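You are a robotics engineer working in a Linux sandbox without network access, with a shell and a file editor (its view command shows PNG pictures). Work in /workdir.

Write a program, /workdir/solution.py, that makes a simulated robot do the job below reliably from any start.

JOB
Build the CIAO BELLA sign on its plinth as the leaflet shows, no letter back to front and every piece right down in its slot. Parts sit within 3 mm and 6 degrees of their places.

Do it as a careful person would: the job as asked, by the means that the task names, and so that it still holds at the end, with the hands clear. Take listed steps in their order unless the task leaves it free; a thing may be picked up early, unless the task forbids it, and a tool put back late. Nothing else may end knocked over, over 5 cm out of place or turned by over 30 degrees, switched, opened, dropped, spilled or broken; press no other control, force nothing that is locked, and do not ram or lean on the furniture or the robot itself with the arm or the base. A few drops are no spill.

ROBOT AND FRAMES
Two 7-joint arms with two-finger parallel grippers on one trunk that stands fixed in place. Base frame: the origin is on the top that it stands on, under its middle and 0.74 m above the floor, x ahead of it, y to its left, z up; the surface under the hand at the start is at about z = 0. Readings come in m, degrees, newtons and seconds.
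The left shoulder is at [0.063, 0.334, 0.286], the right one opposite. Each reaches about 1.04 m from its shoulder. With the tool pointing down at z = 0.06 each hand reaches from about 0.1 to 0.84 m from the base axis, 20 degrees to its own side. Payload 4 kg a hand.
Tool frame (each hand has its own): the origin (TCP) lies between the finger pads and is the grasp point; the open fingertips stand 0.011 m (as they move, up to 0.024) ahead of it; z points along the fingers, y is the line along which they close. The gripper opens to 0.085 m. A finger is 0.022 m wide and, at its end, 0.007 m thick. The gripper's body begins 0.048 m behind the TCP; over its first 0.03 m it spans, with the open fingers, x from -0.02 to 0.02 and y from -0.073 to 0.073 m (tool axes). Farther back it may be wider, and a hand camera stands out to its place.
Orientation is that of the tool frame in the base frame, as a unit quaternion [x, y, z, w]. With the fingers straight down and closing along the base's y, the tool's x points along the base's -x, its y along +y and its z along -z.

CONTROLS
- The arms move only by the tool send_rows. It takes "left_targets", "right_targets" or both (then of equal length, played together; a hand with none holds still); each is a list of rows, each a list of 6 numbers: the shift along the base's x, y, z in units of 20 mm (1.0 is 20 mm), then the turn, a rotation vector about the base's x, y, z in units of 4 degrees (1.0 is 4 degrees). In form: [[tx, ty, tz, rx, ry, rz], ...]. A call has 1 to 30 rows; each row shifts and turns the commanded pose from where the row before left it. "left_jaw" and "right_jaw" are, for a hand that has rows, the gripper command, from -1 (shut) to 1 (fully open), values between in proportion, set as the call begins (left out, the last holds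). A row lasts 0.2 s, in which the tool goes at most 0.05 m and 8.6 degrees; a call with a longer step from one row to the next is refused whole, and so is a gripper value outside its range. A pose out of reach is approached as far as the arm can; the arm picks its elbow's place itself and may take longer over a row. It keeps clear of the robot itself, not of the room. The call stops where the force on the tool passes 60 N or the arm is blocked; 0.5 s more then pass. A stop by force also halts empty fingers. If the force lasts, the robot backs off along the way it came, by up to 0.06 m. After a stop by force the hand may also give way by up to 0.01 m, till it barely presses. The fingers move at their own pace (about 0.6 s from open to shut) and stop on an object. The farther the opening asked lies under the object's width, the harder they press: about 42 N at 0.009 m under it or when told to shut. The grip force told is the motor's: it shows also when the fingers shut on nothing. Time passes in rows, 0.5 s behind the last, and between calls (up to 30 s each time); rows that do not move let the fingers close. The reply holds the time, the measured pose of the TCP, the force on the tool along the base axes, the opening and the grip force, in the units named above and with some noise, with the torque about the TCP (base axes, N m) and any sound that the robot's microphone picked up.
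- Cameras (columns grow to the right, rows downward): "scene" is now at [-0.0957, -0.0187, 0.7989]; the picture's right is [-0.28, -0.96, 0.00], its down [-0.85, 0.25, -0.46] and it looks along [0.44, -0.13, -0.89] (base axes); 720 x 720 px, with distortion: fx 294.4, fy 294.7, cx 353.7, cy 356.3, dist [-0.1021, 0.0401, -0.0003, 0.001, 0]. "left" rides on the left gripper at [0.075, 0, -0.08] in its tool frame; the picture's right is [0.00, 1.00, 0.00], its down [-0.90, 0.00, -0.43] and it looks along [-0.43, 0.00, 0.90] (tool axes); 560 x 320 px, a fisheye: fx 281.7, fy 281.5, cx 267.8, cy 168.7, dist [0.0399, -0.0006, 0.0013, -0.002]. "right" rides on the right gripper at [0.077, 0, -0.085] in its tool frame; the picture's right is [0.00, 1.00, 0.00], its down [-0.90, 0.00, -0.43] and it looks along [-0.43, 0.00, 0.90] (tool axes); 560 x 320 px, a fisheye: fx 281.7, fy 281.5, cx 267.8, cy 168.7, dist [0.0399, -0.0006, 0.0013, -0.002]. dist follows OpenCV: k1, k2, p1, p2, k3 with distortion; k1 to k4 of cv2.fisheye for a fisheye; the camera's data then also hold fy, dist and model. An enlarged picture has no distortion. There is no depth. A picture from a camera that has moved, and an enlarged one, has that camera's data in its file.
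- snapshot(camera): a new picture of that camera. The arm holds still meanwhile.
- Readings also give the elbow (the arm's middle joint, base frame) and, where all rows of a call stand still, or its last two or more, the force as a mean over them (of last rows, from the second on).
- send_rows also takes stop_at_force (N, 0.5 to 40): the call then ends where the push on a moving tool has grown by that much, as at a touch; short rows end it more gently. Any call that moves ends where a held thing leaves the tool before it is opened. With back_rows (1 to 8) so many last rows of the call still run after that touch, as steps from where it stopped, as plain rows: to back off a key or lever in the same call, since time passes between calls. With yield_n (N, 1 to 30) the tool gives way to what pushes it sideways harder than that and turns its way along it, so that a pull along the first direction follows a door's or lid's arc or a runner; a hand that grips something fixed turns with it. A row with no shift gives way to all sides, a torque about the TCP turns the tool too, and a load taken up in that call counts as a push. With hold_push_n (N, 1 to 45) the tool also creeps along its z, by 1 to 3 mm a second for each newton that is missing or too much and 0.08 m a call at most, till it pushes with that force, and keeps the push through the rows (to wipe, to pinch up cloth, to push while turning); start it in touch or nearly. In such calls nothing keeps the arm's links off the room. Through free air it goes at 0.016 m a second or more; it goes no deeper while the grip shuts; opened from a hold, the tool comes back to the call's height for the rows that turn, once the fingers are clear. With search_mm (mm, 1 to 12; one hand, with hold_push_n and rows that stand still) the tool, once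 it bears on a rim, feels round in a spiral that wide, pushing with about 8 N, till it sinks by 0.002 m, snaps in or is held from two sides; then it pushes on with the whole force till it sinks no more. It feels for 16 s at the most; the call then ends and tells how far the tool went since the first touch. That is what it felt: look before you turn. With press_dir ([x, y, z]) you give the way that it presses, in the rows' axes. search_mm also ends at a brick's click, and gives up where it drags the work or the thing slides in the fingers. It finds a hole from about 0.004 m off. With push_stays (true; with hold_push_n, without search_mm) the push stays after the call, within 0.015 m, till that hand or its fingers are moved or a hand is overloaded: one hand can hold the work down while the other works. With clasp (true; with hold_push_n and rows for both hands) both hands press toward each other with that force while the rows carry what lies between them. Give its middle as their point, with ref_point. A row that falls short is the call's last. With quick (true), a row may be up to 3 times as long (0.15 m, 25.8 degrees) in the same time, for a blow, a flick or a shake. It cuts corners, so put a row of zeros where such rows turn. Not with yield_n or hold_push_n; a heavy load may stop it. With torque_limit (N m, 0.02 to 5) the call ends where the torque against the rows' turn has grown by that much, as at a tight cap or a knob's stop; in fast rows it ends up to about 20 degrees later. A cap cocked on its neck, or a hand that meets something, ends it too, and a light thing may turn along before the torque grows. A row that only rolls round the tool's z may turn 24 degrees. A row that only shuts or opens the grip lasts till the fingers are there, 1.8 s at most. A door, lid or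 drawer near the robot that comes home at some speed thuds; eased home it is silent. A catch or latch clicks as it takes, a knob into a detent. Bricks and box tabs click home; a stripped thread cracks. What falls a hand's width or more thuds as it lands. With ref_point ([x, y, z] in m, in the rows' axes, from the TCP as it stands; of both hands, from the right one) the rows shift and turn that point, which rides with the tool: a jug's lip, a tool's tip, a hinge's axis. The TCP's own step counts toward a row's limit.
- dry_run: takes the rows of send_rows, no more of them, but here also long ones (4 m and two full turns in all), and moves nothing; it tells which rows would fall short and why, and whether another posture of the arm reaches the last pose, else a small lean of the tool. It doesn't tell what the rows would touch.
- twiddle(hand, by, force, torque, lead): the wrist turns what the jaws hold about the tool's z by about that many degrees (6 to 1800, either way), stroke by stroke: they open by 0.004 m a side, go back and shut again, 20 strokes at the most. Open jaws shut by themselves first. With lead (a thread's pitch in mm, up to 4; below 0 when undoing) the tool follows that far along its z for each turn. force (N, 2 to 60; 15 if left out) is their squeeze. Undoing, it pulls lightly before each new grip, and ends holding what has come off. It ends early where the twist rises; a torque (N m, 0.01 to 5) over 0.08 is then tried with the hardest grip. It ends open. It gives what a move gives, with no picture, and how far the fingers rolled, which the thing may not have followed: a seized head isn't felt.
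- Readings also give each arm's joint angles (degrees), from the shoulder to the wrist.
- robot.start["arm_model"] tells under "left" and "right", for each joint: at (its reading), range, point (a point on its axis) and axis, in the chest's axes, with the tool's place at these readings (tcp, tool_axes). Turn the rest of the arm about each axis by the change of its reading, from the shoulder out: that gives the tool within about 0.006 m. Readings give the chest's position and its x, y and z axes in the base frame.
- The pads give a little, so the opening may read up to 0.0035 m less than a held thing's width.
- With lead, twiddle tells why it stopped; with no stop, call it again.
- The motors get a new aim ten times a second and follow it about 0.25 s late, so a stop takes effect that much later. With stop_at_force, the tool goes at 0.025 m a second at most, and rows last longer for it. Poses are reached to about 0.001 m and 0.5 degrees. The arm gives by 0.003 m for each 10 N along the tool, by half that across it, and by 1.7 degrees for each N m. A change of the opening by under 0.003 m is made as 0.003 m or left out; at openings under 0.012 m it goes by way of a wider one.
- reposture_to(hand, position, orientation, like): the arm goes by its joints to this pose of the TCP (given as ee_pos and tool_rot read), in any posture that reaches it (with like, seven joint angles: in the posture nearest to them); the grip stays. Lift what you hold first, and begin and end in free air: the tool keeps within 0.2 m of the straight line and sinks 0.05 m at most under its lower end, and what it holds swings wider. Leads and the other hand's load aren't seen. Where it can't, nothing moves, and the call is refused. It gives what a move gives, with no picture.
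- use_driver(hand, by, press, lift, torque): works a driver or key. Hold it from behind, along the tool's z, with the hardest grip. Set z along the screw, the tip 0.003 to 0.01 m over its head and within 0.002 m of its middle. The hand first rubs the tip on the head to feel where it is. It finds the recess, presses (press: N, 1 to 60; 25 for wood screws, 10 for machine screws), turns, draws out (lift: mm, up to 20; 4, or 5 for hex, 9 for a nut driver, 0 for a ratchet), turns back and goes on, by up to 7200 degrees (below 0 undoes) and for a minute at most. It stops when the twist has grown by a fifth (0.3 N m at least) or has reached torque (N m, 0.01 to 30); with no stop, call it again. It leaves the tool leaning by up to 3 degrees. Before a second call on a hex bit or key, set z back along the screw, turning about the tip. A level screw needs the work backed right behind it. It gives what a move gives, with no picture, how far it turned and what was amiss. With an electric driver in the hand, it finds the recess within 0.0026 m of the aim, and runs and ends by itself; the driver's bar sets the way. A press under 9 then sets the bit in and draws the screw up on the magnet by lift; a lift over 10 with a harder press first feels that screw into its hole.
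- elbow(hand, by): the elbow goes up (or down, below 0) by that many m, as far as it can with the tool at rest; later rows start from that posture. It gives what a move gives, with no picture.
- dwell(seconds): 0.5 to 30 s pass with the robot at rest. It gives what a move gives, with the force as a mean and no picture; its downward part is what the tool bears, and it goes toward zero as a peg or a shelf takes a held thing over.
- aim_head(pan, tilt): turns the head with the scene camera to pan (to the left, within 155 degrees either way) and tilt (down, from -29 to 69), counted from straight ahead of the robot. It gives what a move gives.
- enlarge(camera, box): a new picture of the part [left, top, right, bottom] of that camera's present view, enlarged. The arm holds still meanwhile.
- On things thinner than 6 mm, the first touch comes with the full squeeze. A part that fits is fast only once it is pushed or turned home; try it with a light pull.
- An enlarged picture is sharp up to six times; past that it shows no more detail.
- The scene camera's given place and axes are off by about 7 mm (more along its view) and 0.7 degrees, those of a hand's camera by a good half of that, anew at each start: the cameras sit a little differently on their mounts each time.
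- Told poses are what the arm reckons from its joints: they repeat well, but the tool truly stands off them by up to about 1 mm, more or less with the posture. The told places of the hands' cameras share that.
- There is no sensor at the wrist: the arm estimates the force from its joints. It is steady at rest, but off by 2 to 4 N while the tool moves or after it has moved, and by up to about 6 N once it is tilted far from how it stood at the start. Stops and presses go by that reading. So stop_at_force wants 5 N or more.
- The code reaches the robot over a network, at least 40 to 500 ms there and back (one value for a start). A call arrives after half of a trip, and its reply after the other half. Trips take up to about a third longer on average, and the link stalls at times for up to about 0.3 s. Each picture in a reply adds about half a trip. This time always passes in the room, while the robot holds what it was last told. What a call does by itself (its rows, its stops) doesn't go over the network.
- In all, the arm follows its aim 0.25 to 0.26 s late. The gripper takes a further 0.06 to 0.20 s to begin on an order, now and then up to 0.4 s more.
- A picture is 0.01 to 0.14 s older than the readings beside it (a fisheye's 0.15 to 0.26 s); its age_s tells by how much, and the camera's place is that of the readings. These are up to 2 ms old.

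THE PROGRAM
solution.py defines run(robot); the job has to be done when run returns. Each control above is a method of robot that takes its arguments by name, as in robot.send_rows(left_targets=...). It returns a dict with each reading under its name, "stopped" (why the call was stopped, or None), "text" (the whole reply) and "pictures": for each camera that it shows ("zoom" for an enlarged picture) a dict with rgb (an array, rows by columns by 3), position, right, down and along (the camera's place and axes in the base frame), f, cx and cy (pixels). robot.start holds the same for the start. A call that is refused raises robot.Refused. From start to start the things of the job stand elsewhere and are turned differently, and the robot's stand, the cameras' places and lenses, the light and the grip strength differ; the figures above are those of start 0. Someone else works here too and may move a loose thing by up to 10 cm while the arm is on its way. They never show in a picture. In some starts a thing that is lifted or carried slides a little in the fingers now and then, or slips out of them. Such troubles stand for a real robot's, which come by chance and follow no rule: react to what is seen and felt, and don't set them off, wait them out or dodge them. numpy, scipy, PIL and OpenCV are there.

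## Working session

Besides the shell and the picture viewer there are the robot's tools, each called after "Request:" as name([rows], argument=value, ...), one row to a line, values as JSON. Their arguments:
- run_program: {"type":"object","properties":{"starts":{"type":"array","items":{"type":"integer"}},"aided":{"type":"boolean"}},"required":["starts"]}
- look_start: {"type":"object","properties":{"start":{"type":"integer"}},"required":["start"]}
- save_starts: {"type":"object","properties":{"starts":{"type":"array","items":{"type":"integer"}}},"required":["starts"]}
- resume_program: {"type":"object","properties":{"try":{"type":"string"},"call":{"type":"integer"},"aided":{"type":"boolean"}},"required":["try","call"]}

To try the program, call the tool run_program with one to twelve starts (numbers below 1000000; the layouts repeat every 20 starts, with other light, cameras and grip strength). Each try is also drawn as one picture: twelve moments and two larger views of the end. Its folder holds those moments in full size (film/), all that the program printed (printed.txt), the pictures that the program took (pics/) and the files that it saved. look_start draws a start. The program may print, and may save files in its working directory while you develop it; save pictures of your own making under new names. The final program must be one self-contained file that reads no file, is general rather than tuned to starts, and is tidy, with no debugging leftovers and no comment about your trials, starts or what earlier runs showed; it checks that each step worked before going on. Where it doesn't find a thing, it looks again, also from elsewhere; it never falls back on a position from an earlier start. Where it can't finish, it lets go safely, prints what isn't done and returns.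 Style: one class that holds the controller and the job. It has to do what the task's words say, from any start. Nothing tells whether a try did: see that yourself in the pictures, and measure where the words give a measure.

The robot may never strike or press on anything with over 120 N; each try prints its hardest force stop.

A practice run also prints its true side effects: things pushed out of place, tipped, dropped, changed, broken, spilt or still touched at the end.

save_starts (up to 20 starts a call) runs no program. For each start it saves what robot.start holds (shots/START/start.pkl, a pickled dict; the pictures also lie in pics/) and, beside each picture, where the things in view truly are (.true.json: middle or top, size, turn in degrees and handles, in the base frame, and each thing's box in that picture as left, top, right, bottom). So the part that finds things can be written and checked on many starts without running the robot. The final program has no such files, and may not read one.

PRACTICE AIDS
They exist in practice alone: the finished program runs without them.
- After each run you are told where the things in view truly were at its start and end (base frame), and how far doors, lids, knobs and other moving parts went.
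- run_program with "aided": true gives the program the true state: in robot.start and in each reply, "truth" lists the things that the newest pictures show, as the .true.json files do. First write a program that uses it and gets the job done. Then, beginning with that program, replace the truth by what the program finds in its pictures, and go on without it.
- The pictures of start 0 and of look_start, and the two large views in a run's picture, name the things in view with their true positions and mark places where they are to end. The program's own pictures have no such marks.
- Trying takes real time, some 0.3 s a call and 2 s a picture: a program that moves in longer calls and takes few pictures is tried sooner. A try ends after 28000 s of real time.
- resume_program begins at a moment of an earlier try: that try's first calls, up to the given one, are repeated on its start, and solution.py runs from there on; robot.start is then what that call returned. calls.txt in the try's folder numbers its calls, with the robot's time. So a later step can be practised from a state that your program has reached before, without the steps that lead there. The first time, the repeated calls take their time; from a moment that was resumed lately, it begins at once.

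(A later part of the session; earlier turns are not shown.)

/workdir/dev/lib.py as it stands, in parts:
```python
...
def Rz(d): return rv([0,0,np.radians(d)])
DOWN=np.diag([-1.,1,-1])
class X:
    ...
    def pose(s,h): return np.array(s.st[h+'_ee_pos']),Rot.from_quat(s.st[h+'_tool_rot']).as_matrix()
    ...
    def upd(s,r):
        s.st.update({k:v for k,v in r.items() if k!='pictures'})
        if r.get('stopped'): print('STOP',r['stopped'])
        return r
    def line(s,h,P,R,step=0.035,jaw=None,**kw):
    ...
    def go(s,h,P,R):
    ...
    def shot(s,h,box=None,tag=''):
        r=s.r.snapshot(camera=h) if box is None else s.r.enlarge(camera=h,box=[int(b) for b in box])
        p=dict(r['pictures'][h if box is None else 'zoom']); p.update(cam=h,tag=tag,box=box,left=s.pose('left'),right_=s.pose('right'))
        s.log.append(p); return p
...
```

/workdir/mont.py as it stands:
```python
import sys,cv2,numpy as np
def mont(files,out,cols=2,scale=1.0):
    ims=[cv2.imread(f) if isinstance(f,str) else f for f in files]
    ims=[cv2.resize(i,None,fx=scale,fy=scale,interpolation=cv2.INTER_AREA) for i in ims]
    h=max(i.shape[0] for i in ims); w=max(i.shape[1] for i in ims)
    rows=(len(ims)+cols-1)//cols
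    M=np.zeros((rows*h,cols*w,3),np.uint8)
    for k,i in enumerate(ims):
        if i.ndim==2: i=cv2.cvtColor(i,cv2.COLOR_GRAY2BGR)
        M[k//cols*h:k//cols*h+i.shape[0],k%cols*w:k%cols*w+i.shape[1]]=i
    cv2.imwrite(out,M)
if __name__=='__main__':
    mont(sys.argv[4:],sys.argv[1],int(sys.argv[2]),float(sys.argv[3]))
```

Request:
run_program(starts=[9])

```text
start 9: the program ran to its end; ended at 73 s after 39 calls; force stops 0; side effects: none; picture: runs/006_start9/film.png
truly, at the start (base frame, m): pink b letter middle [0.315, -0.385, 0.046], turned -86.0 degrees; pink e letter middle [0.304, 0.219, 0.046], turned 88.0 degrees; pink l letter middle [0.385, -0.312, 0.046], turned -86.0 degrees; pink l letter middle [0.382, 0.284, 0.046], turned 88.0 degrees; pink a letter middle [0.394, -0.447, 0.046], turned -86.0 degrees; wooden lemon middle [0.517, -0.519, 0.036], turned -147.0 degrees; blue c letter middle [0.379, 0.216, 0.046], turned 88.0 degrees; blue i letter middle [0.31, -0.317, 0.046], turned -86.0 degrees; blue a letter middle [0.309, 0.355, 0.046], turned -92.0 degrees; blue o letter middle [0.307, 0.287, 0.046], turned -92.0 degrees; wooden lemon middle [0.114, 0.142, 0.036], turned -32.0 degrees; leaflet middle [0.574, -0.027, 0.133], turned -97.0 degrees; slotted letter holder middle [0.352, -0.382, 0.011], turned -86.0 degrees; stepped sign plinth middle [0.308, -0.06, 0.046], turned -90.0 degrees; slotted letter holder middle [0.344, 0.285, 0.011], turned -92.0 degrees
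truly, at the end (base frame, m): pink b letter middle [0.275, 0.056, 0.05], turned -89.0 degrees; pink e letter middle [0.304, 0.219, 0.046], turned 88.0 degrees; pink l letter middle [0.385, -0.312, 0.046], turned -86.0 degrees; pink l letter middle [0.382, 0.284, 0.046], turned 88.0 degrees; pink a letter middle [0.394, -0.447, 0.046], turned -86.0 degrees; wooden lemon middle [0.517, -0.519, 0.036], turned -147.0 degrees; blue c letter middle [0.379, 0.216, 0.046], turned 88.0 degrees; blue i letter middle [0.31, -0.317, 0.046], turned -86.0 degrees; blue a letter middle [0.309, 0.355, 0.046], turned -92.0 degrees; blue o letter middle [0.307, 0.287, 0.046], turned -92.0 degrees; wooden lemon middle [0.114, 0.142, 0.036], turned -32.0 degrees; stepped sign plinth middle [0.308, -0.06, 0.046], turned -90.0 degrees; slotted letter holder middle [0.344, 0.285, 0.011], turned -92.0 degrees; leaflet middle [0.574, -0.027, 0.133], turned -97.0 degrees
ose now lies on the row's line, as far along as the tool got
touch [0.2764 0.0615 0.1069] [ 45.7  35.  -22.6 102.1  17.6  46.5  13. ] F [0.5, -1.6, 0.6] M [0.07, 0.15, 0.15] w 0.0161 26.1
  [touch real 96.2 sim 56.5]
clock: 56.5
left_ee_pos: [0.3999, 0.3595, 0.2798]
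left_tool_rot: [-0.706, 0.708, 0.0, 0.001]
left_ft_force: [-0.4, 0.3, -0.6]
left_wrist_torque: [-0.11, 0.17, -0.02]
left_gripper_width: 0.0851
left_finger_force: 0.0
left_joint angles: [-3.7, 6.5, 1.5, 104.9, 0.0, 68.5, 95.3]
left_elbow: [0.107, 0.3381, 0.704]
right_ee_pos: [0.2764, 0.0615, 0.1069]
right_tool_rot: [0.708, 0.706, -0.001, 0.0]
right_ft_force: [0.5, -1.6, 0.6]
right_wrist_torque: [0.07, 0.15, 0.15]
right_gripper_width: 0.0161
right_finger_force: 26.1
right_joint angles: [45.7, 35.0, -22.6, 102.1, 17.6, 46.5, 13.0]
right_elbow: [0.2309, -0.163, 0.6319]
right joints allow a turn about the tool's z of: [250.0, -200.0]
chest position: [-0.0003, -0.0, 0.2859]
chest axes: [[1.0, 0.0, 0.0], [0.0, 1.0, 0.0], [0.0, 0.0, 1.0]]
head pan, tilt: [-5.1, 57.0]
stopped in row 3 (right hand): the force on the tool changed by as much as was asked; the commanded pose now lies on the row's line, as far along as the tool got
STOP stopped in row 5 (right hand): it sank and bears again, or is held from two sides; the commanded pose is now the measured one
search [0.272  0.0622 0.0897] [ 48.9  35.7 -20.4 104.7  20.7  42.1   9.7] F [-0.2, -0.5, 3.7] M [0.16, -0.08, 0.1] w 0.0161 26.1
  [search real 116.9 sim 69.2]
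clock: 69.2
left_ee_pos: [0.3999, 0.3595, 0.2798]
left_tool_rot: [-0.706, 0.708, 0.0, 0.001]
left_ft_force: [-0.5, 0.2, -0.6]
left_mean force: [-0.46, 0.27, -0.64]
left_wrist_torque: [-0.09, 0.13, -0.02]
left_gripper_width: 0.0851
left_finger_force: 0.0
left_joint angles: [-3.7, 6.5, 1.5, 104.9, 0.0 0.629]
right joints allow a turn about the tool's z of: [250.0, -200.0]
the right tool went since the first touch: [-0.0045, 0.0005, -0.0171]
chest position: [-0.0003, -0.0, 0.2859]
chest axes: [[1.0, 0.0, 0.0], [0.0, 1.0, 0.0], [0.0, 0.0, 1.0]]
head pan, tilt: [-5.1, 57.0]
stopped in row 5 (right hand): it sank and bears again, or is held from two sides; the commanded pose is now the measured one
open [0.2721 0.0623 0.0896] [ 48.9  35.7 -20.4 104.7  20.7  42.2   9.7] F [-0.5, -0.2, 2.5] M [0.16, -0.05, 0.11] w 0.0276 0.0
  [open real 121.7 sim 71.1]
up [0.2723 0.0629 0.1703] [ 44.6  29.2 -24.9  98.   14.5  55.8  15.1] F [0.3, -1.7, 1.5] M [0.13, -0.17, -0.15] w 0.0276 0.0
  [up real 122.7 sim 72.5]
```

```bash
cd /workdir; D=$(ls -d runs/*|tail -1); tail -n +7 $D/printed.txt | grep -v "^left\|^chest\|^head" | cut -c1-260; python3 -c "
import pickle,mont
L=pickle.load(open('$D/log.pkl','rb'))
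print([(i,p['tag']) for i,p in enumerate(L)])
mont.mont([p['rgb'][...,::-1] for p in L if p['tag'][:4]=='grip'],'pics/a.png',3,0.8)
mont.mont([p['rgb'][...,::-1] for p in L if p['tag'][:4]!='grip'],'pics/b.png',4,0.7)
"
```

```text
  [jaw real 15.2 sim 12.3]
  [shot real 17.1 sim 12.3]
  [jaw real 18.8 sim 14.5]
  [shot real 21.3 sim 14.5]
go left dt 5.9 err [-0.4  0.4 -0.2] 0.14 dq [0.1 0.1 0.2 0.1 0.  0.2 0. ] q [ -6.  22.  -0. 131. -87.  88. 110.] fk [-0.2 -0.   0.2]
  [go real 26.3 sim 20.4]
  [jaw real 28.8 sim 22.4]
  [shot real 30.7 sim 22.4]
  [jaw real 31.8 sim 24.6]
  [shot real 33.6 sim 24.6]
  [jaw real 35.7 sim 26.8]
  [shot real 38.3 sim 26.8]
go left dt 5.5 err [ 0.1 -0.5 -0.1] 0.30 dq [ 1.6 -0.2  1.5  0.2 -0.1 -0.2  0. ] q [ -5.   7.  -0. 105.   0.  69.  95.] fk [-0.4 -0.5 -0.1]
go right dt 6.4 err [ 0.5  0.2 -0.1] 0.11 dq [ 2.6 -0.1  3.   0.  -0.6  0.1  0.6] q [-11.   7.   0. 131.  -0.  42. 105.] fk [-0.2 -0.3  0.3]
pre [ 0.3155 -0.3798  0.1599] [ -8.7   6.8   3.  131.3  -0.6  41.9 106. ] F [-0.4, -1.4, 1.5] M [0.28, 0.14, 0.37] w 0.0851 0.0
  [pre real 51.9 sim 40.9]
down [ 0.3142 -0.3802  0.0825] [-1.170e+01  1.940e+01 -3.000e-01  1.382e+02  1.000e-01  2.240e+01
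  1.053e+02] F [1.2, -1.9, 0.1] M [0.37, 0.04, 0.24] w 0.0405 0.0
  [down real 60.3 sim 44.7]
shut [ 0.3143 -0.3802  0.0827] [-1.170e+01  1.940e+01 -3.000e-01  1.383e+02  1.000e-01  2.240e+01
  1.054e+02] F [1.2, -2.0, 0.0] M [0.4, 0.03, 0.23] w 0.0161 25.6
  [shut real 66.2 sim 46.9]
lift [ 0.3162 -0.3795  0.2003] [-12.3   2.1  -1.1 126.6   0.   51.3 105.2] F [-0.2, -1.7, -1.6] M [0.18, -0.08, -0.17] w 0.0161 26.3
  [lift real 72.9 sim 48.7]
over [0.2738 0.0616 0.199 ] [ 43.5  27.3 -25.8  94.9  13.   61.   16.9] F [0.4, -1.6, -1.2] M [0.32, 0.02, 0.25] w 0.0161 26.2
  [over real 82.9 sim 52.4]
hover [0.2754 0.0608 0.1308] [ 45.   32.6 -23.5 101.   16.3  49.8  13.9] F [-1.2, -1.6, -1.2] M [0.21, -0.32, 0.16] w 0.0161 25.8
  [hover real 86.5 sim 53.5]
near [0.2761 0.0614 0.1069] [ 45.8  34.8 -22.5 102.4  17.7  46.1  12.9] F [-0.1, -1.3, 2.7] M [0.34, 0.08, 0.22] w 0.0161 26.0
  [near real 92.3 sim 54.9]
STOP stopped in row 3 (right hand): the force on the tool changed by as much as was asked; the commanded pose now lies on the row's line, as far along as the tool got
touch [0.2764 0.0615 0.1069] [ 45.7  35.  -22.6 102.1  17.6  46.5  13. ] F [0.5, -1.6, 0.6] M [0.07, 0.15, 0.15] w 0.0161 26.1
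  [touch real 96.2 sim 56.5]
clock: 56.5
right_ee_pos: [0.2764, 0.0615, 0.1069]
right_tool_rot: [0.708, 0.706, -0.001, 0.0]
right_ft_force: [0.5, -1.6, 0.6]
right_wrist_torque: [0.07, 0.15, 0.15]
right_gripper_width: 0.0161
right_finger_force: 26.1
right_joint angles: [45.7, 35.0, -22.6, 102.1, 17.6, 46.5, 13.0]
right_elbow: [0.2309, -0.163, 0.6319]
right joints allow a turn about the tool's z of: [250.0, -200.0]
stopped in row 3 (right hand): the force on the tool changed by as much as was asked; the commanded pose now lies on the row's line, as far along as the tool got
STOP stopped in row 5 (right hand): it sank and bears again, or is held from two sides; the commanded pose is now the measured one
search [0.272  0.0622 0.0897] [ 48.9  35.7 -20.4 104.7  20.7  42.1   9.7] F [-0.2, -0.5, 3.7] M [0.16, -0.08, 0.1] w 0.0161 26.1
  [search real 116.9 sim 69.2]
clock: 69.2
right joints allow a turn about the tool's z of: [250.0, -200.0]
the right tool went since the first touch: [-0.0045, 0.0005, -0.0171]
stopped in row 5 (right hand): it sank and bears again, or is held from two sides; the commanded pose is now the measured one
open [0.2721 0.0623 0.0896] [ 48.9  35.7 -20.4 104.7  20.7  42.2   9.7] F [-0.5, -0.2, 2.5] M [0.16, -0.05, 0.11] w 0.0276 0.0
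  [open real 121.7 sim 71.1]
up [0.2723 0.0629 0.1703] [ 44.6  29.2 -24.9  98.   14.5  55.8  15.1] F [0.3, -1.7, 1.5] M [0.13, -0.17, -0.15] w 0.0276 0.0
  [up real 122.7 sim 72.5]
[(0, 'grip0.085'), (1, 'grip0.040'), (2, 'grip0.020'), (3, 'grip0.085'), (4, 'grip0.040'), (5, 'grip0.020'), (6, 'pre'), (7, 'prez'), (8, 'atz'), (9, 'shutz'), (10, 'liftz'), (11, 'hover'), (12, 'hoverz'), (13, 'nearz'), (14, 'inz'), (15, 'afterz')]
```

View /workdir/pics/a.png

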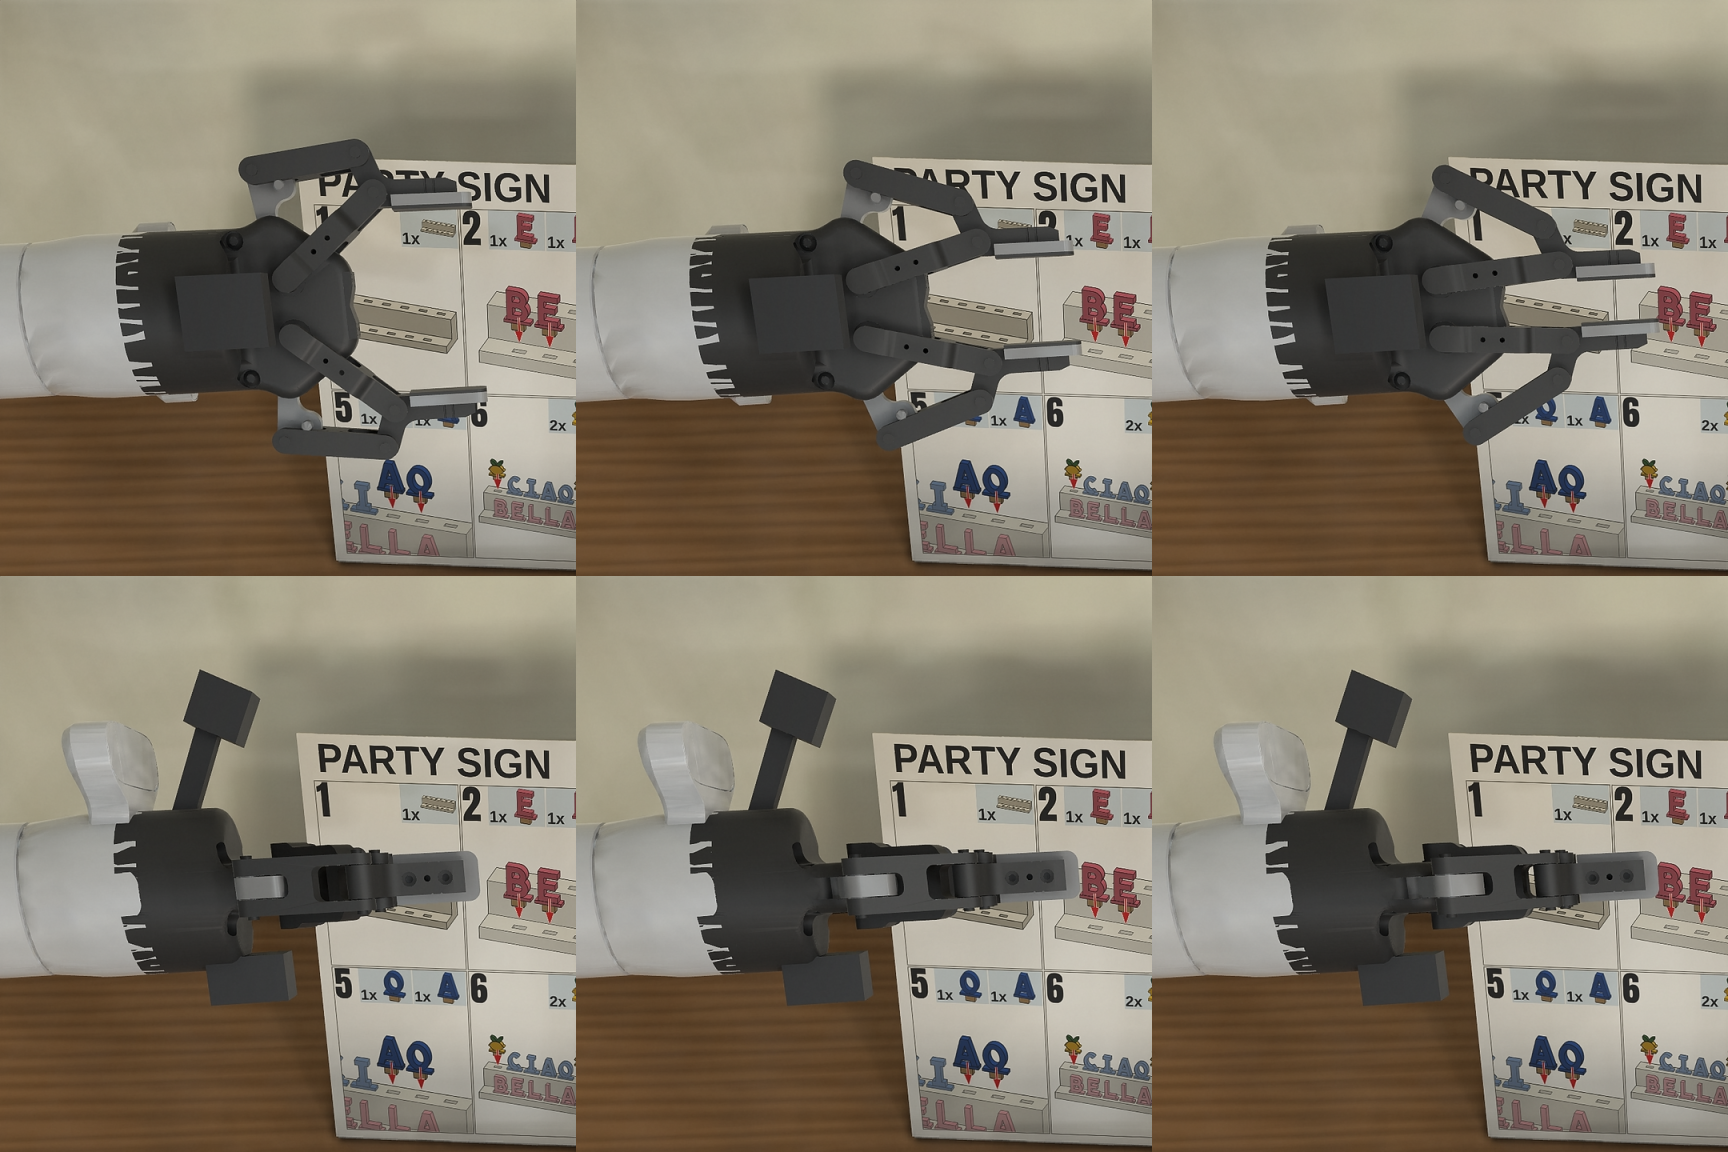

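View /workdir/pics/b.png

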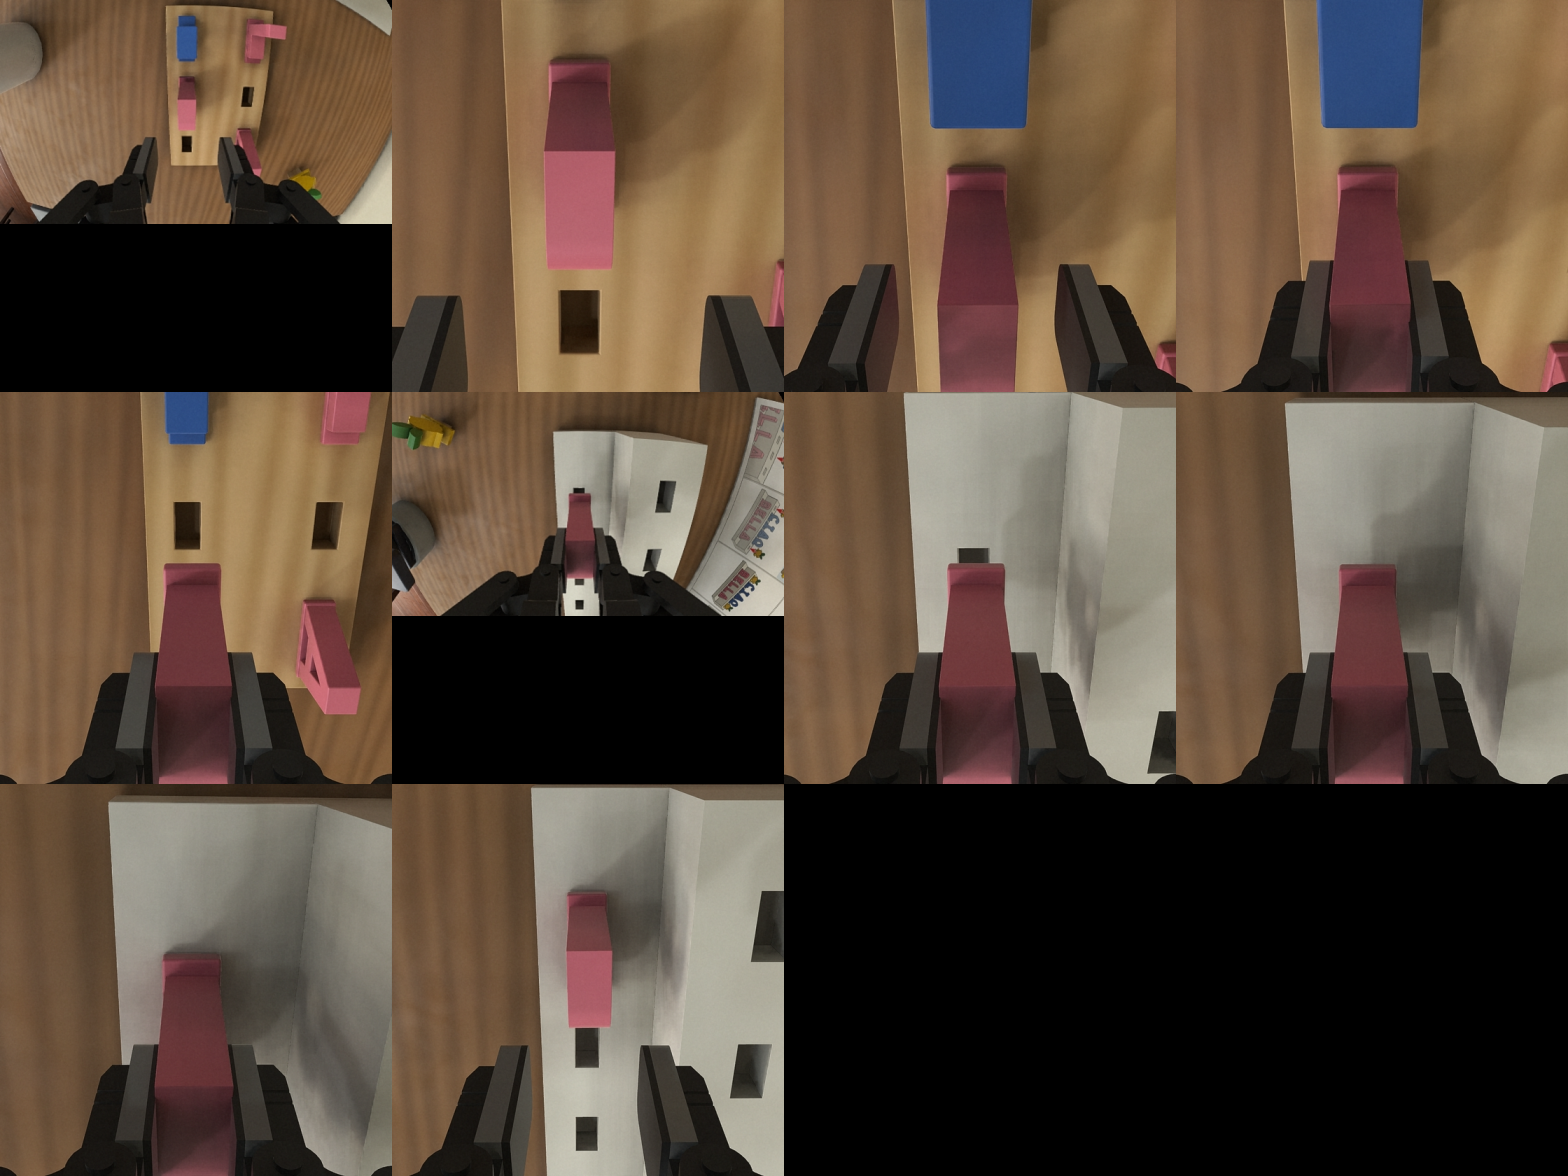

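```bash
cd /workdir
cat > dev/rect2.py <<'E'
from cal1 import *
def projd(p,X):
    R=np.array([p['right'],p['down'],p['along']]).T;c=(X-p['position'])@R
    a=c[:,:2]/np.maximum(c[:,2:],1e-3)
    if 'dist' in p:
        r2=(a**2).sum(1,keepdims=True);k=p['dist'];a=a*(1+k[0]*r2+k[1]*r2**2)
    return a*p['f']+[p['cx'],p['cy']]
L=pickle.load(open('runs/006_start9/log.pkl','rb'))
ims=[]
for i,ax in((0,1),(2,1),(5,0)):
    p=L[i];P,R=p['left']
    z,y=np.meshgrid(np.arange(-220,40,.4),np.arange(110,-80,-.4))
    X=P+1e-3*(z.ravel()[:,None]*R[:,2]+y.ravel()[:,None]*R[:,ax])
    im=cv2.remap(p['rgb'][...,::-1],projd(p,X).astype(np.float32).reshape(*z.shape,2),None,1)
    im=(255*(im/255.)**.6).astype(np.uint8)
    for a in range(-220,41,20):
        for b in range(-80,111,20): cv2.circle(im,(int((a+220)*2.5),int((110-b)*2.5)),2,(0,0,255) if a*b else (255,0,0),-1)
    ims.append(im)
mont(ims,'pics/a.png',3,1)
ims=[]
for s,zz in((6,0),(6,-.74),(16,0),(16,-.74),(1,0),(1,-.74)):
    p=pickle.load(open(f'shots/{s}/start.pkl','rb'))['pictures']['scene']
    y,x=np.meshgrid(np.arange(1.3,-1.1,-.004),np.arange(1.0,-.5,-.004))
    im=cv2.remap(p['rgb'][...,::-1],projd(p,np.c_[x.ravel(),y.ravel(),0*x.ravel()+zz]).astype(np.float32).reshape(*x.shape,2),None,1)
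    for a in range(-5,11):
        for b in range(-11,14): cv2.circle(im,(int((1.3-b/10)*250),int((1-a/10)*250)),1+(a%5==0 and b%5==0)*2,(0,255,0) if a*b else (255,0,0),-1)
    ims.append(im)
mont(ims,'pics/b.png',2,1)
E
python3 dev/rect2.py
```

```text
(no output)
```

View /workdir/pics/a.png

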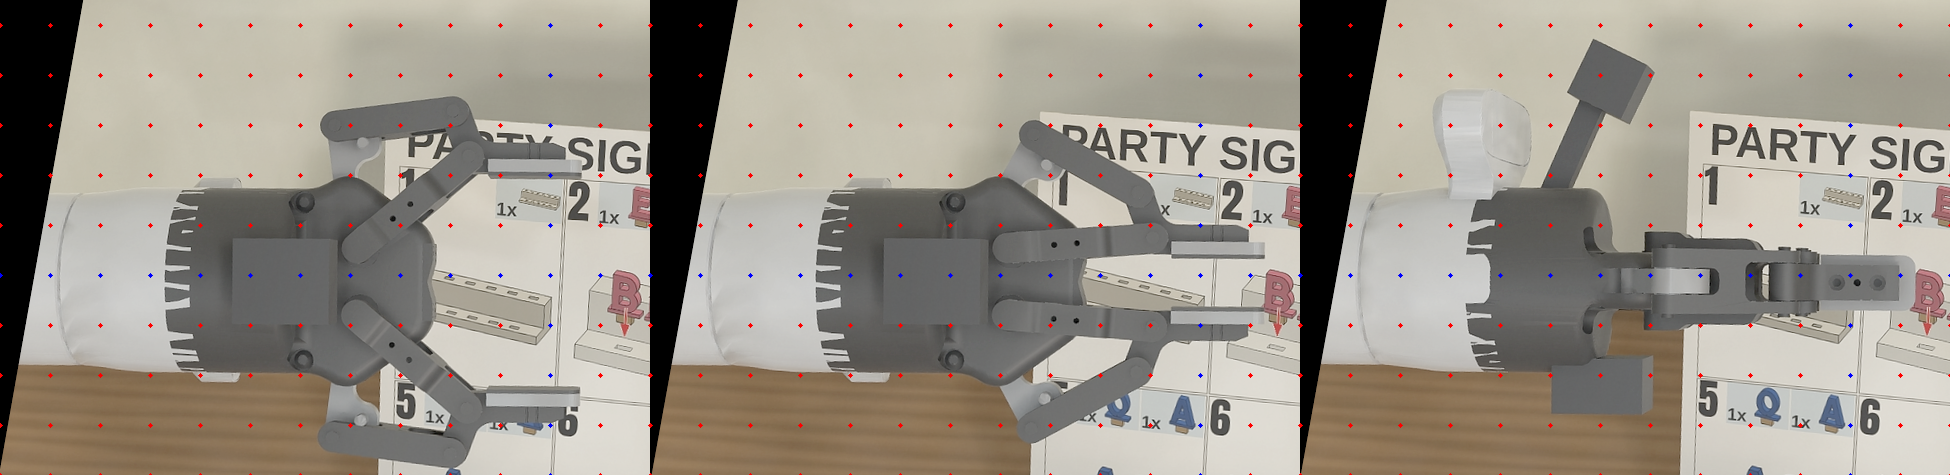

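View /workdir/pics/b.png

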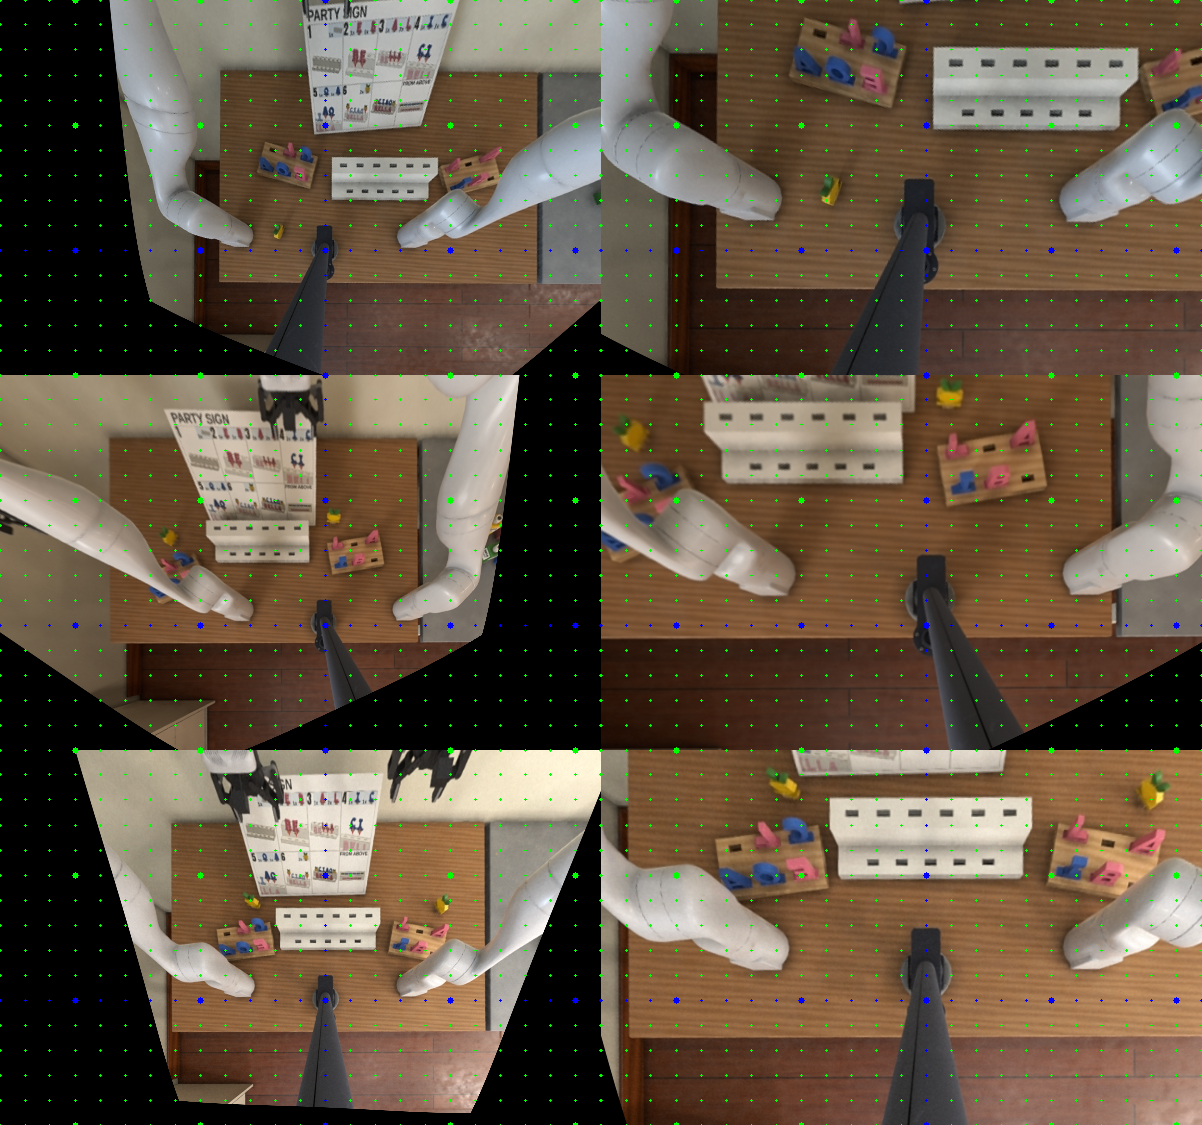

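```bash
cd /workdir
cat > dev/e3.py <<'E'
def run(robot):
    x=X(robot); h='right'
    def short(r): return {k:v for k,v in r.items() if k not in ('pictures',)}
    print(short(robot.dry_run(right_targets=[[0,-5,0,0,0,0],[0,0,-3,0,0,0]])))
    print(short(robot.dry_run(right_targets=[[0,-5,0,0,0,0],[-14,0,-3,0,0,0],[14,0,0,0,0,0]])))
    print(short(robot.dry_run(right_targets=[[0,0,0,0,0,-30],[0,0,0,0,0,-30]])))
    print(short(robot.dry_run(right_targets=[[0,0,0,0,0,30],[0,0,0,0,0,30]])))
    print(short(robot.dry_run(right_targets=[[0,-5,0,0,0,0],[0,0,-20,0,0,0]])))
    x.line('left',[.3,.6,.35],DOWN)
    x.go(h,[.33,-.1,.2],Rz(-90)@DOWN)
    c=np.array([.33,-.1,.2]); rng=np.random.default_rng(0)
    for d in [[0,0,-20],[0,0,0],[.5,0,0],[.5,0,0],[-.5,0,0],[0,.5,0],[0,-.5,0],[0,-.5,0],[.2,0,0],[.2,0,0],[0,0,-3],[2,0,0],[-2,0,0],[0,2,0],[0,-2,0],[0,0,-10],[0,0,0]]:
        c=c+np.array(d)*1e-3; t=x.st['clock']
        x.upd(robot.send_rows(right_targets=[[v/20 for v in d]+[0,0,0]]))
        print(d,((x.pose(h)[0]-c)*1e3).round(1),x.st['right_tool_rot'],x.st['right_ft_force'],round(x.st['clock']-t,1))
    x.upd(robot.dwell(seconds=2));print(((x.pose(h)[0]-c)*1e3).round(1))
    p=x.shot('right',[0,0,560,320]);print(p['f'],p['cx'],p['cy'],p['rgb'].shape)
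    try: p=x.shot('scene',[-50,0,500,550]);print(p['f'],p['cx'],p['cy'],p['rgb'].shape)
    except robot.Refused as e: print(e)
E
cat dev/lib.py dev/e3.py > solution.py
```

```text
(no output)
```

Request:
run_program(starts=[9,29])

```text
start 9: the program ran to its end; ended at 32 s after 27 calls; force stops 0; side effects: none; picture: runs/007_start9/film.png
truly, at the start (base frame, m): pink b letter middle [0.315, -0.385, 0.046], turned -86.0 degrees; pink e letter middle [0.304, 0.219, 0.046], turned 88.0 degrees; pink l letter middle [0.385, -0.312, 0.046], turned -86.0 degrees; pink l letter middle [0.382, 0.284, 0.046], turned 88.0 degrees; pink a letter middle [0.394, -0.447, 0.046], turned -86.0 degrees; wooden lemon middle [0.517, -0.519, 0.036], turned -147.0 degrees; blue c letter middle [0.379, 0.216, 0.046], turned 88.0 degrees; blue i letter middle [0.31, -0.317, 0.046], turned -86.0 degrees; blue a letter middle [0.309, 0.355, 0.046], turned -92.0 degrees; blue o letter middle [0.307, 0.287, 0.046], turned -92.0 degrees; wooden lemon middle [0.114, 0.142, 0.036], turned -32.0 degrees; leaflet middle [0.574, -0.027, 0.133], turned -97.0 degrees; slotted letter holder middle [0.352, -0.382, 0.011], turned -86.0 degrees; stepped sign plinth middle [0.308, -0.06, 0.046], turned -90.0 degrees; slotted letter holder middle [0.344, 0.285, 0.011], turned -92.0 degrees
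truly, at the end (base frame, m): pink b letter middle [0.315, -0.385, 0.046], turned -86.0 degrees; pink e letter middle [0.304, 0.219, 0.046], turned 88.0 degrees; pink l letter middle [0.385, -0.312, 0.046], turned -86.0 degrees; pink l letter middle [0.382, 0.284, 0.046], turned 88.0 degrees; pink a letter middle [0.394, -0.447, 0.046], turned -86.0 degrees; wooden lemon middle [0.517, -0.519, 0.036], turned -147.0 degrees; blue c letter middle [0.379, 0.216, 0.046], turned 88.0 degrees; blue i letter middle [0.31, -0.317, 0.046], turned -86.0 degrees; blue a letter middle [0.309, 0.355, 0.046], turned -92.0 degrees; blue o letter middle [0.307, 0.287, 0.046], turned -92.0 degrees; wooden lemon middle [0.114, 0.142, 0.036], turned -32.0 degrees; stepped sign plinth middle [0.308, -0.06, 0.046], turned -90.0 degrees; leaflet middle [0.574, -0.027, 0.133], turned -97.0 degrees; slotted letter holder middle [0.352, -0.382, 0.011], turned -86.0 degrees; slotted letter holder middle [0.344, 0.285, 0.011], turned -92.0 degrees
one, 'text': 'every row is in reach', 'every row is in reach': ''}
{'stopped': None, 'text': "right hand would fall short: row 2 (row 2: the arm would meet the robot's body; short by 0.033 m and 0.0 degrees; another posture of the arm reaches the last pose)", 'right hand would fall short': "row 2 (row 2: the arm would meet the robot's body; short by 0.033 m and 0.0 degrees; another posture of the arm reaches the last pose)"}
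{'stopped': None, 'text': 'every row is in reach', 'every row is in reach': ''}
{'stopped': None, 'text': 'right hand would fall short: row 1, 2 (row 1: joint 6, 7 at its end (1 is at the shoulder); short by 0.001 m and 58.0 degrees; another posture of the arm reaches the last pose)', 'right hand would fall short': 'row 1, 2 (row 1: joint 6, 7 at its end (1 is at the shoulder); short by 0.001 m and 58.0 degrees; another posture of the arm reaches the last pose)'}
{'stopped': None, 'text': 'every row is in reach', 'every row is in reach': ''}
go right dt 5.5 err [-0.3  0.  -0.1] 0.11 dq [-0.2 -0.1 -0.3  0.2  0.1 -0.2 -0.1] q [ 40.  14.   0. 112.  -0.  54.  50.] fk [-0.5 -0.3  0. ]
[0, 0, -20] [-0.4  0.1  0.1] [0.706, 0.708, 0.001, 0.0] [1.4, -2.7, -0.2] 0.9
[0, 0, 0] [-0.3  0.2 -0.1] [0.706, 0.708, 0.001, 0.0] [1.4, -2.7, -0.5] 0.8
[0.5, 0, 0] [ 0.2  0.3 -0. ] [0.706, 0.708, 0.001, 0.0] [0.7, -2.0, 0.0] 0.9
[0.5, 0, 0] [-0.5  0.3 -0.1] [0.706, 0.708, 0.001, 0.0] [0.8, -2.0, 0.1] 0.9
[-0.5, 0, 0] [ 0.   0.3 -0. ] [0.706, 0.708, 0.001, 0.0] [0.8, -2.1, 0.0] 0.9
[0, 0.5, 0] [ 0.  -0.2 -0. ] [0.706, 0.708, 0.001, 0.0] [0.8, -2.0, 0.0] 0.9
[0, -0.5, 0] [ 0.   0.3 -0. ] [0.706, 0.708, 0.001, 0.0] [0.8, -2.1, -0.1] 0.9
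[0, -0.5, 0] [ 0.  -0.6 -0.2] [0.706, 0.708, 0.001, 0.0] [1.6, -0.9, 0.2] 0.8
[0.2, 0, 0] [-0.2 -0.5 -0.1] [0.706, 0.708, 0.001, 0.0] [1.7, -1.1, 0.1] 0.9
[0.2, 0, 0] [-0.3 -0.5 -0.2] [0.706, 0.708, 0.001, 0.0] [1.7, -1.1, 0.0] 0.9
[0, 0, -3] [-0.2 -0.2 -0.2] [0.706, 0.708, 0.001, 0.0] [1.8, -1.8, -0.3] 0.9
[2, 0, 0] [ 0.1 -0.4 -0.1] [0.706, 0.708, 0.001, 0.0] [1.2, -2.7, -0.7] 0.9
[-2, 0, 0] [-0.1 -0.2 -0.5] [0.706, 0.708, 0.001, 0.0] [1.7, -1.7, 0.0] 0.9
[0, 2, 0] [ 0.1 -0.1 -0.2] [0.706, 0.708, 0.001, 0.0] [2.8, -1.7, -1.1] 0.9
[0, -2, 0] [-0.1 -0.5 -0.2] [0.706, 0.708, 0.001, 0.0] [0.0, -3.5, -0.4] 0.9
[0, 0, -10] [0.4 0.3 0. ] [0.706, 0.708, 0.001, 0.0] [1.5, -2.7, 0.4] 0.9
[0, 0, 0] [0.3 0.2 0.1] [0.706, 0.708, 0.001, 0.0] [1.5, -2.6, 0.3] 0.8
[0.3 0.2 0.1]
150.7 236.5 323.1 (560, 560, 3)
-50 is not a number from 0 to 720

start 29: the program ran to its end; ended at 34 s after 27 calls; force stops 0; side effects: none; picture: runs/007_start29/film.png
truly, at the start (base frame, m): pink b letter middle [0.315, -0.385, 0.046], turned -86.0 degrees; pink e letter middle [0.304, 0.219, 0.046], turned 88.0 degrees; pink l letter middle [0.385, -0.312, 0.046], turned -86.0 degrees; pink l letter middle [0.382, 0.284, 0.046], turned 88.0 degrees; pink a letter middle [0.394, -0.447, 0.046], turned -86.0 degrees; wooden lemon middle [0.518, -0.519, 0.036], turned -146.0 degrees; blue c letter middle [0.379, 0.216, 0.046], turned 88.0 degrees; blue i letter middle [0.31, -0.317, 0.046], turned -86.0 degrees; blue a letter middle [0.309, 0.355, 0.046], turned -92.0 degrees; blue o letter middle [0.307, 0.287, 0.046], turned -92.0 degrees; wooden lemon middle [0.114, 0.142, 0.036], turned -32.0 degrees; leaflet middle [0.574, -0.027, 0.133], turned -97.0 degrees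; slotted letter holder middle [0.352, -0.382, 0.011], turned -86.0 degrees; stepped sign plinth middle [0.308, -0.06, 0.046], turned -90.0 degrees; slotted letter holder middle [0.344, 0.285, 0.011], turned -92.0 degrees
truly, at the end (base frame, m): pink b letter middle [0.315, -0.385, 0.046], turned -86.0 degrees; pink e letter middle [0.304, 0.219, 0.046], turned 88.0 degrees; pink l letter middle [0.385, -0.312, 0.046], turned -86.0 degrees; pink l letter middle [0.382, 0.284, 0.046], turned 88.0 degrees; pink a letter middle [0.394, -0.447, 0.046], turned -86.0 degrees; wooden lemon middle [0.518, -0.519, 0.036], turned -146.0 degrees; blue c letter middle [0.379, 0.216, 0.046], turned 88.0 degrees; blue i letter middle [0.31, -0.317, 0.046], turned -86.0 degrees; blue a letter middle [0.309, 0.355, 0.046], turned -92.0 degrees; blue o letter middle [0.307, 0.287, 0.046], turned -92.0 degrees; wooden lemon middle [0.114, 0.142, 0.036], turned -32.0 degrees; stepped sign plinth middle [0.308, -0.06, 0.046], turned -90.0 degrees; leaflet middle [0.574, -0.027, 0.133], turned -97.0 degrees; slotted letter holder middle [0.352, -0.382, 0.011], turned -86.0 degrees; slotted letter holder middle [0.344, 0.285, 0.011], turned -92.0 degrees
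reach', 'every row is in reach': ''}
{'stopped': None, 'text': "right hand would fall short: row 2, 3 (row 2: the arm would meet the robot's body; short by 0.119 m and 0.0 degrees; another posture of the arm reaches the last pose)", 'right hand would fall short': "row 2, 3 (row 2: the arm would meet the robot's body; short by 0.119 m and 0.0 degrees; another posture of the arm reaches the last pose)"}
{'stopped': None, 'text': 'every row is in reach', 'every row is in reach': ''}
{'stopped': None, 'text': 'right hand would fall short: row 1, 2 (row 1: joint 6, 7 at its end (1 is at the shoulder); short by 0.001 m and 39.0 degrees; another posture of the arm reaches the last pose)', 'right hand would fall short': 'row 1, 2 (row 1: joint 6, 7 at its end (1 is at the shoulder); short by 0.001 m and 39.0 degrees; another posture of the arm reaches the last pose)'}
{'stopped': None, 'text': 'every row is in reach', 'every row is in reach': ''}
go right dt 5.3 err [ 0.3  0.  -0.1] 0.16 dq [-0.2 -0.  -0.2  0.1  0.1 -0.1 -0.2] q [ 40.  14.   0. 112.  -0.  54.  50.] fk [ 0.1 -0.1 -0.1]
[0, 0, -20] [-0.3  0.  -0. ] [0.706, 0.708, 0.001, 0.001] [-0.5, 0.0, 1.2] 1.0
[0, 0, 0] [-0.2 -0.1  0.1] [0.706, 0.708, 0.001, 0.001] [-0.5, 0.0, 1.2] 1.0
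[0.5, 0, 0] [-0.5 -0.1  0.1] [0.706, 0.708, 0.001, 0.001] [-0.9, -0.1, 1.4] 1.0
[0.5, 0, 0] [ 0.  -0.1 -0.1] [0.706, 0.708, 0.001, 0.001] [-0.9, 0.2, 1.3] 1.0
[-0.5, 0, 0] [ 0.5 -0.1 -0. ] [0.706, 0.708, 0.001, 0.001] [-0.9, 0.3, 1.3] 1.0
[0, 0.5, 0] [0.2 0.4 0.2] [0.706, 0.708, 0.001, 0.001] [-0.4, 0.0, 1.1] 1.0
[0, -0.5, 0] [ 0.4 -0.1  0.2] [0.706, 0.708, 0.001, 0.001] [0.0, -0.1, 1.0] 1.0
[0, -0.5, 0] [0.5 0.5 0.2] [0.706, 0.708, 0.001, 0.001] [-0.1, -0.2, 0.9] 1.0
[0.2, 0, 0] [0.3 0.5 0.2] [0.706, 0.708, 0.001, 0.001] [-0.2, -0.2, 1.0] 1.0
[0.2, 0, 0] [0.  0.5 0.2] [0.706, 0.708, 0.001, 0.001] [-0.1, -0.2, 0.9] 1.0
[0, 0, -3] [-0.2  0.2 -0.2] [0.706, 0.708, 0.0, 0.0] [0.5, -0.5, 0.6] 1.0
[2, 0, 0] [-0.1  0.1 -0. ] [0.706, 0.708, 0.001, 0.001] [0.3, -0.5, 0.1] 1.0
[-2, 0, 0] [-0.2  0.3 -0.1] [0.706, 0.708, 0.001, 0.001] [0.5, -0.3, 0.2] 1.0
[0, 2, 0] [ 0.1 -0.1 -0.1] [0.706, 0.708, 0.001, 0.001] [0.4, -0.8, 0.4] 1.0
[0, -2, 0] [-0.1 -0.2 -0. ] [0.706, 0.708, 0.001, 0.001] [0.6, -1.4, 0.5] 1.0
[0, 0, -10] [ 0.2  0.  -0.2] [0.706, 0.708, 0.001, 0.001] [1.2, -0.5, 1.4] 1.0
[0, 0, 0] [ 0.1  0.  -0.1] [0.706, 0.708, 0.001, 0.001] [1.3, -0.5, 1.4] 1.0
[ 0.1  0.  -0.1]
150.7 236.5 323.1 (560, 560, 3)
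-50 is not a number from 0 to 720
```

```bash
cd /workdir; for D in $(ls -d runs/*|tail -2); do stat -c '%y %n' $D/solution.py $D/printed.txt; done; cat $D/printed.txt | cut -c1-700
```

```text
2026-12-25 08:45:15.495955620 +0000 runs/007_start29/solution.py
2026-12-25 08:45:49.782227974 +0000 runs/007_start29/printed.txt
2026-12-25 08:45:15.109914978 +0000 runs/007_start9/solution.py
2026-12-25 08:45:49.930227979 +0000 runs/007_start9/printed.txt
{'stopped': None, 'text': 'every row is in reach', 'every row is in reach': ''}
{'stopped': None, 'text': "right hand would fall short: row 2 (row 2: the arm would meet the robot's body; short by 0.033 m and 0.0 degrees; another posture of the arm reaches the last pose)", 'right hand would fall short': "row 2 (row 2: the arm would meet the robot's body; short by 0.033 m and 0.0 degrees; another posture of the arm reaches the last pose)"}
{'stopped': None, 'text': 'every row is in reach', 'every row is in reach': ''}
{'stopped': None, 'text': 'right hand would fall short: row 1, 2 (row 1: joint 6, 7 at its end (1 is at the shoulder); short by 0.001 m and 58.0 degrees; another posture of the arm reaches the last pose)', 'right hand would fall short': 'row 1, 2 (row 1: joint 6, 7 at its end (1 is at the shoulder); short by 0.001 m and 58.0 degrees; another posture of the arm reaches the last pose)'}
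{'stopped': None, 'text': 'every row is in reach', 'every row is in reach': ''}
go right dt 5.5 err [-0.3  0.  -0.1] 0.11 dq [-0.2 -0.1 -0.3  0.2  0.1 -0.2 -0.1] q [ 40.  14.   0. 112.  -0.  54.  50.] fk [-0.5 -0.3  0. ]
[0, 0, -20] [-0.4  0.1  0.1] [0.706, 0.708, 0.001, 0.0] [1.4, -2.7, -0.2] 0.9
[0, 0, 0] [-0.3  0.2 -0.1] [0.706, 0.708, 0.001, 0.0] [1.4, -2.7, -0.5] 0.8
[0.5, 0, 0] [ 0.2  0.3 -0. ] [0.706, 0.708, 0.001, 0.0] [0.7, -2.0, 0.0] 0.9
[0.5, 0, 0] [-0.5  0.3 -0.1] [0.706, 0.708, 0.001, 0.0] [0.8, -2.0, 0.1] 0.9
[-0.5, 0, 0] [ 0.   0.3 -0. ] [0.706, 0.708, 0.001, 0.0] [0.8, -2.1, 0.0] 0.9
[0, 0.5, 0] [ 0.  -0.2 -0. ] [0.706, 0.708, 0.001, 0.0] [0.8, -2.0, 0.0] 0.9
[0, -0.5, 0] [ 0.   0.3 -0. ] [0.706, 0.708, 0.001, 0.0] [0.8, -2.1, -0.1] 0.9
[0, -0.5, 0] [ 0.  -0.6 -0.2] [0.706, 0.708, 0.001, 0.0] [1.6, -0.9, 0.2] 0.8
[0.2, 0, 0] [-0.2 -0.5 -0.1] [0.706, 0.708, 0.001, 0.0] [1.7, -1.1, 0.1] 0.9
[0.2, 0, 0] [-0.3 -0.5 -0.2] [0.706, 0.708, 0.001, 0.0] [1.7, -1.1, 0.0] 0.9
[0, 0, -3] [-0.2 -0.2 -0.2] [0.706, 0.708, 0.001, 0.0] [1.8, -1.8, -0.3] 0.9
[2, 0, 0] [ 0.1 -0.4 -0.1] [0.706, 0.708, 0.001, 0.0] [1.2, -2.7, -0.7] 0.9
[-2, 0, 0] [-0.1 -0.2 -0.5] [0.706, 0.708, 0.001, 0.0] [1.7, -1.7, 0.0] 0.9
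[0, 2, 0] [ 0.1 -0.1 -0.2] [0.706, 0.708, 0.001, 0.0] [2.8, -1.7, -1.1] 0.9
[0, -2, 0] [-0.1 -0.5 -0.2] [0.706, 0.708, 0.001, 0.0] [0.0, -3.5, -0.4] 0.9
[0, 0, -10] [0.4 0.3 0. ] [0.706, 0.708, 0.001, 0.0] [1.5, -2.7, 0.4] 0.9
[0, 0, 0] [0.3 0.2 0.1] [0.706, 0.708, 0.001, 0.0] [1.5, -2.6, 0.3] 0.8
[0.3 0.2 0.1]
150.7 236.5 323.1 (560, 560, 3)
-50 is not a number from 0 to 720
```

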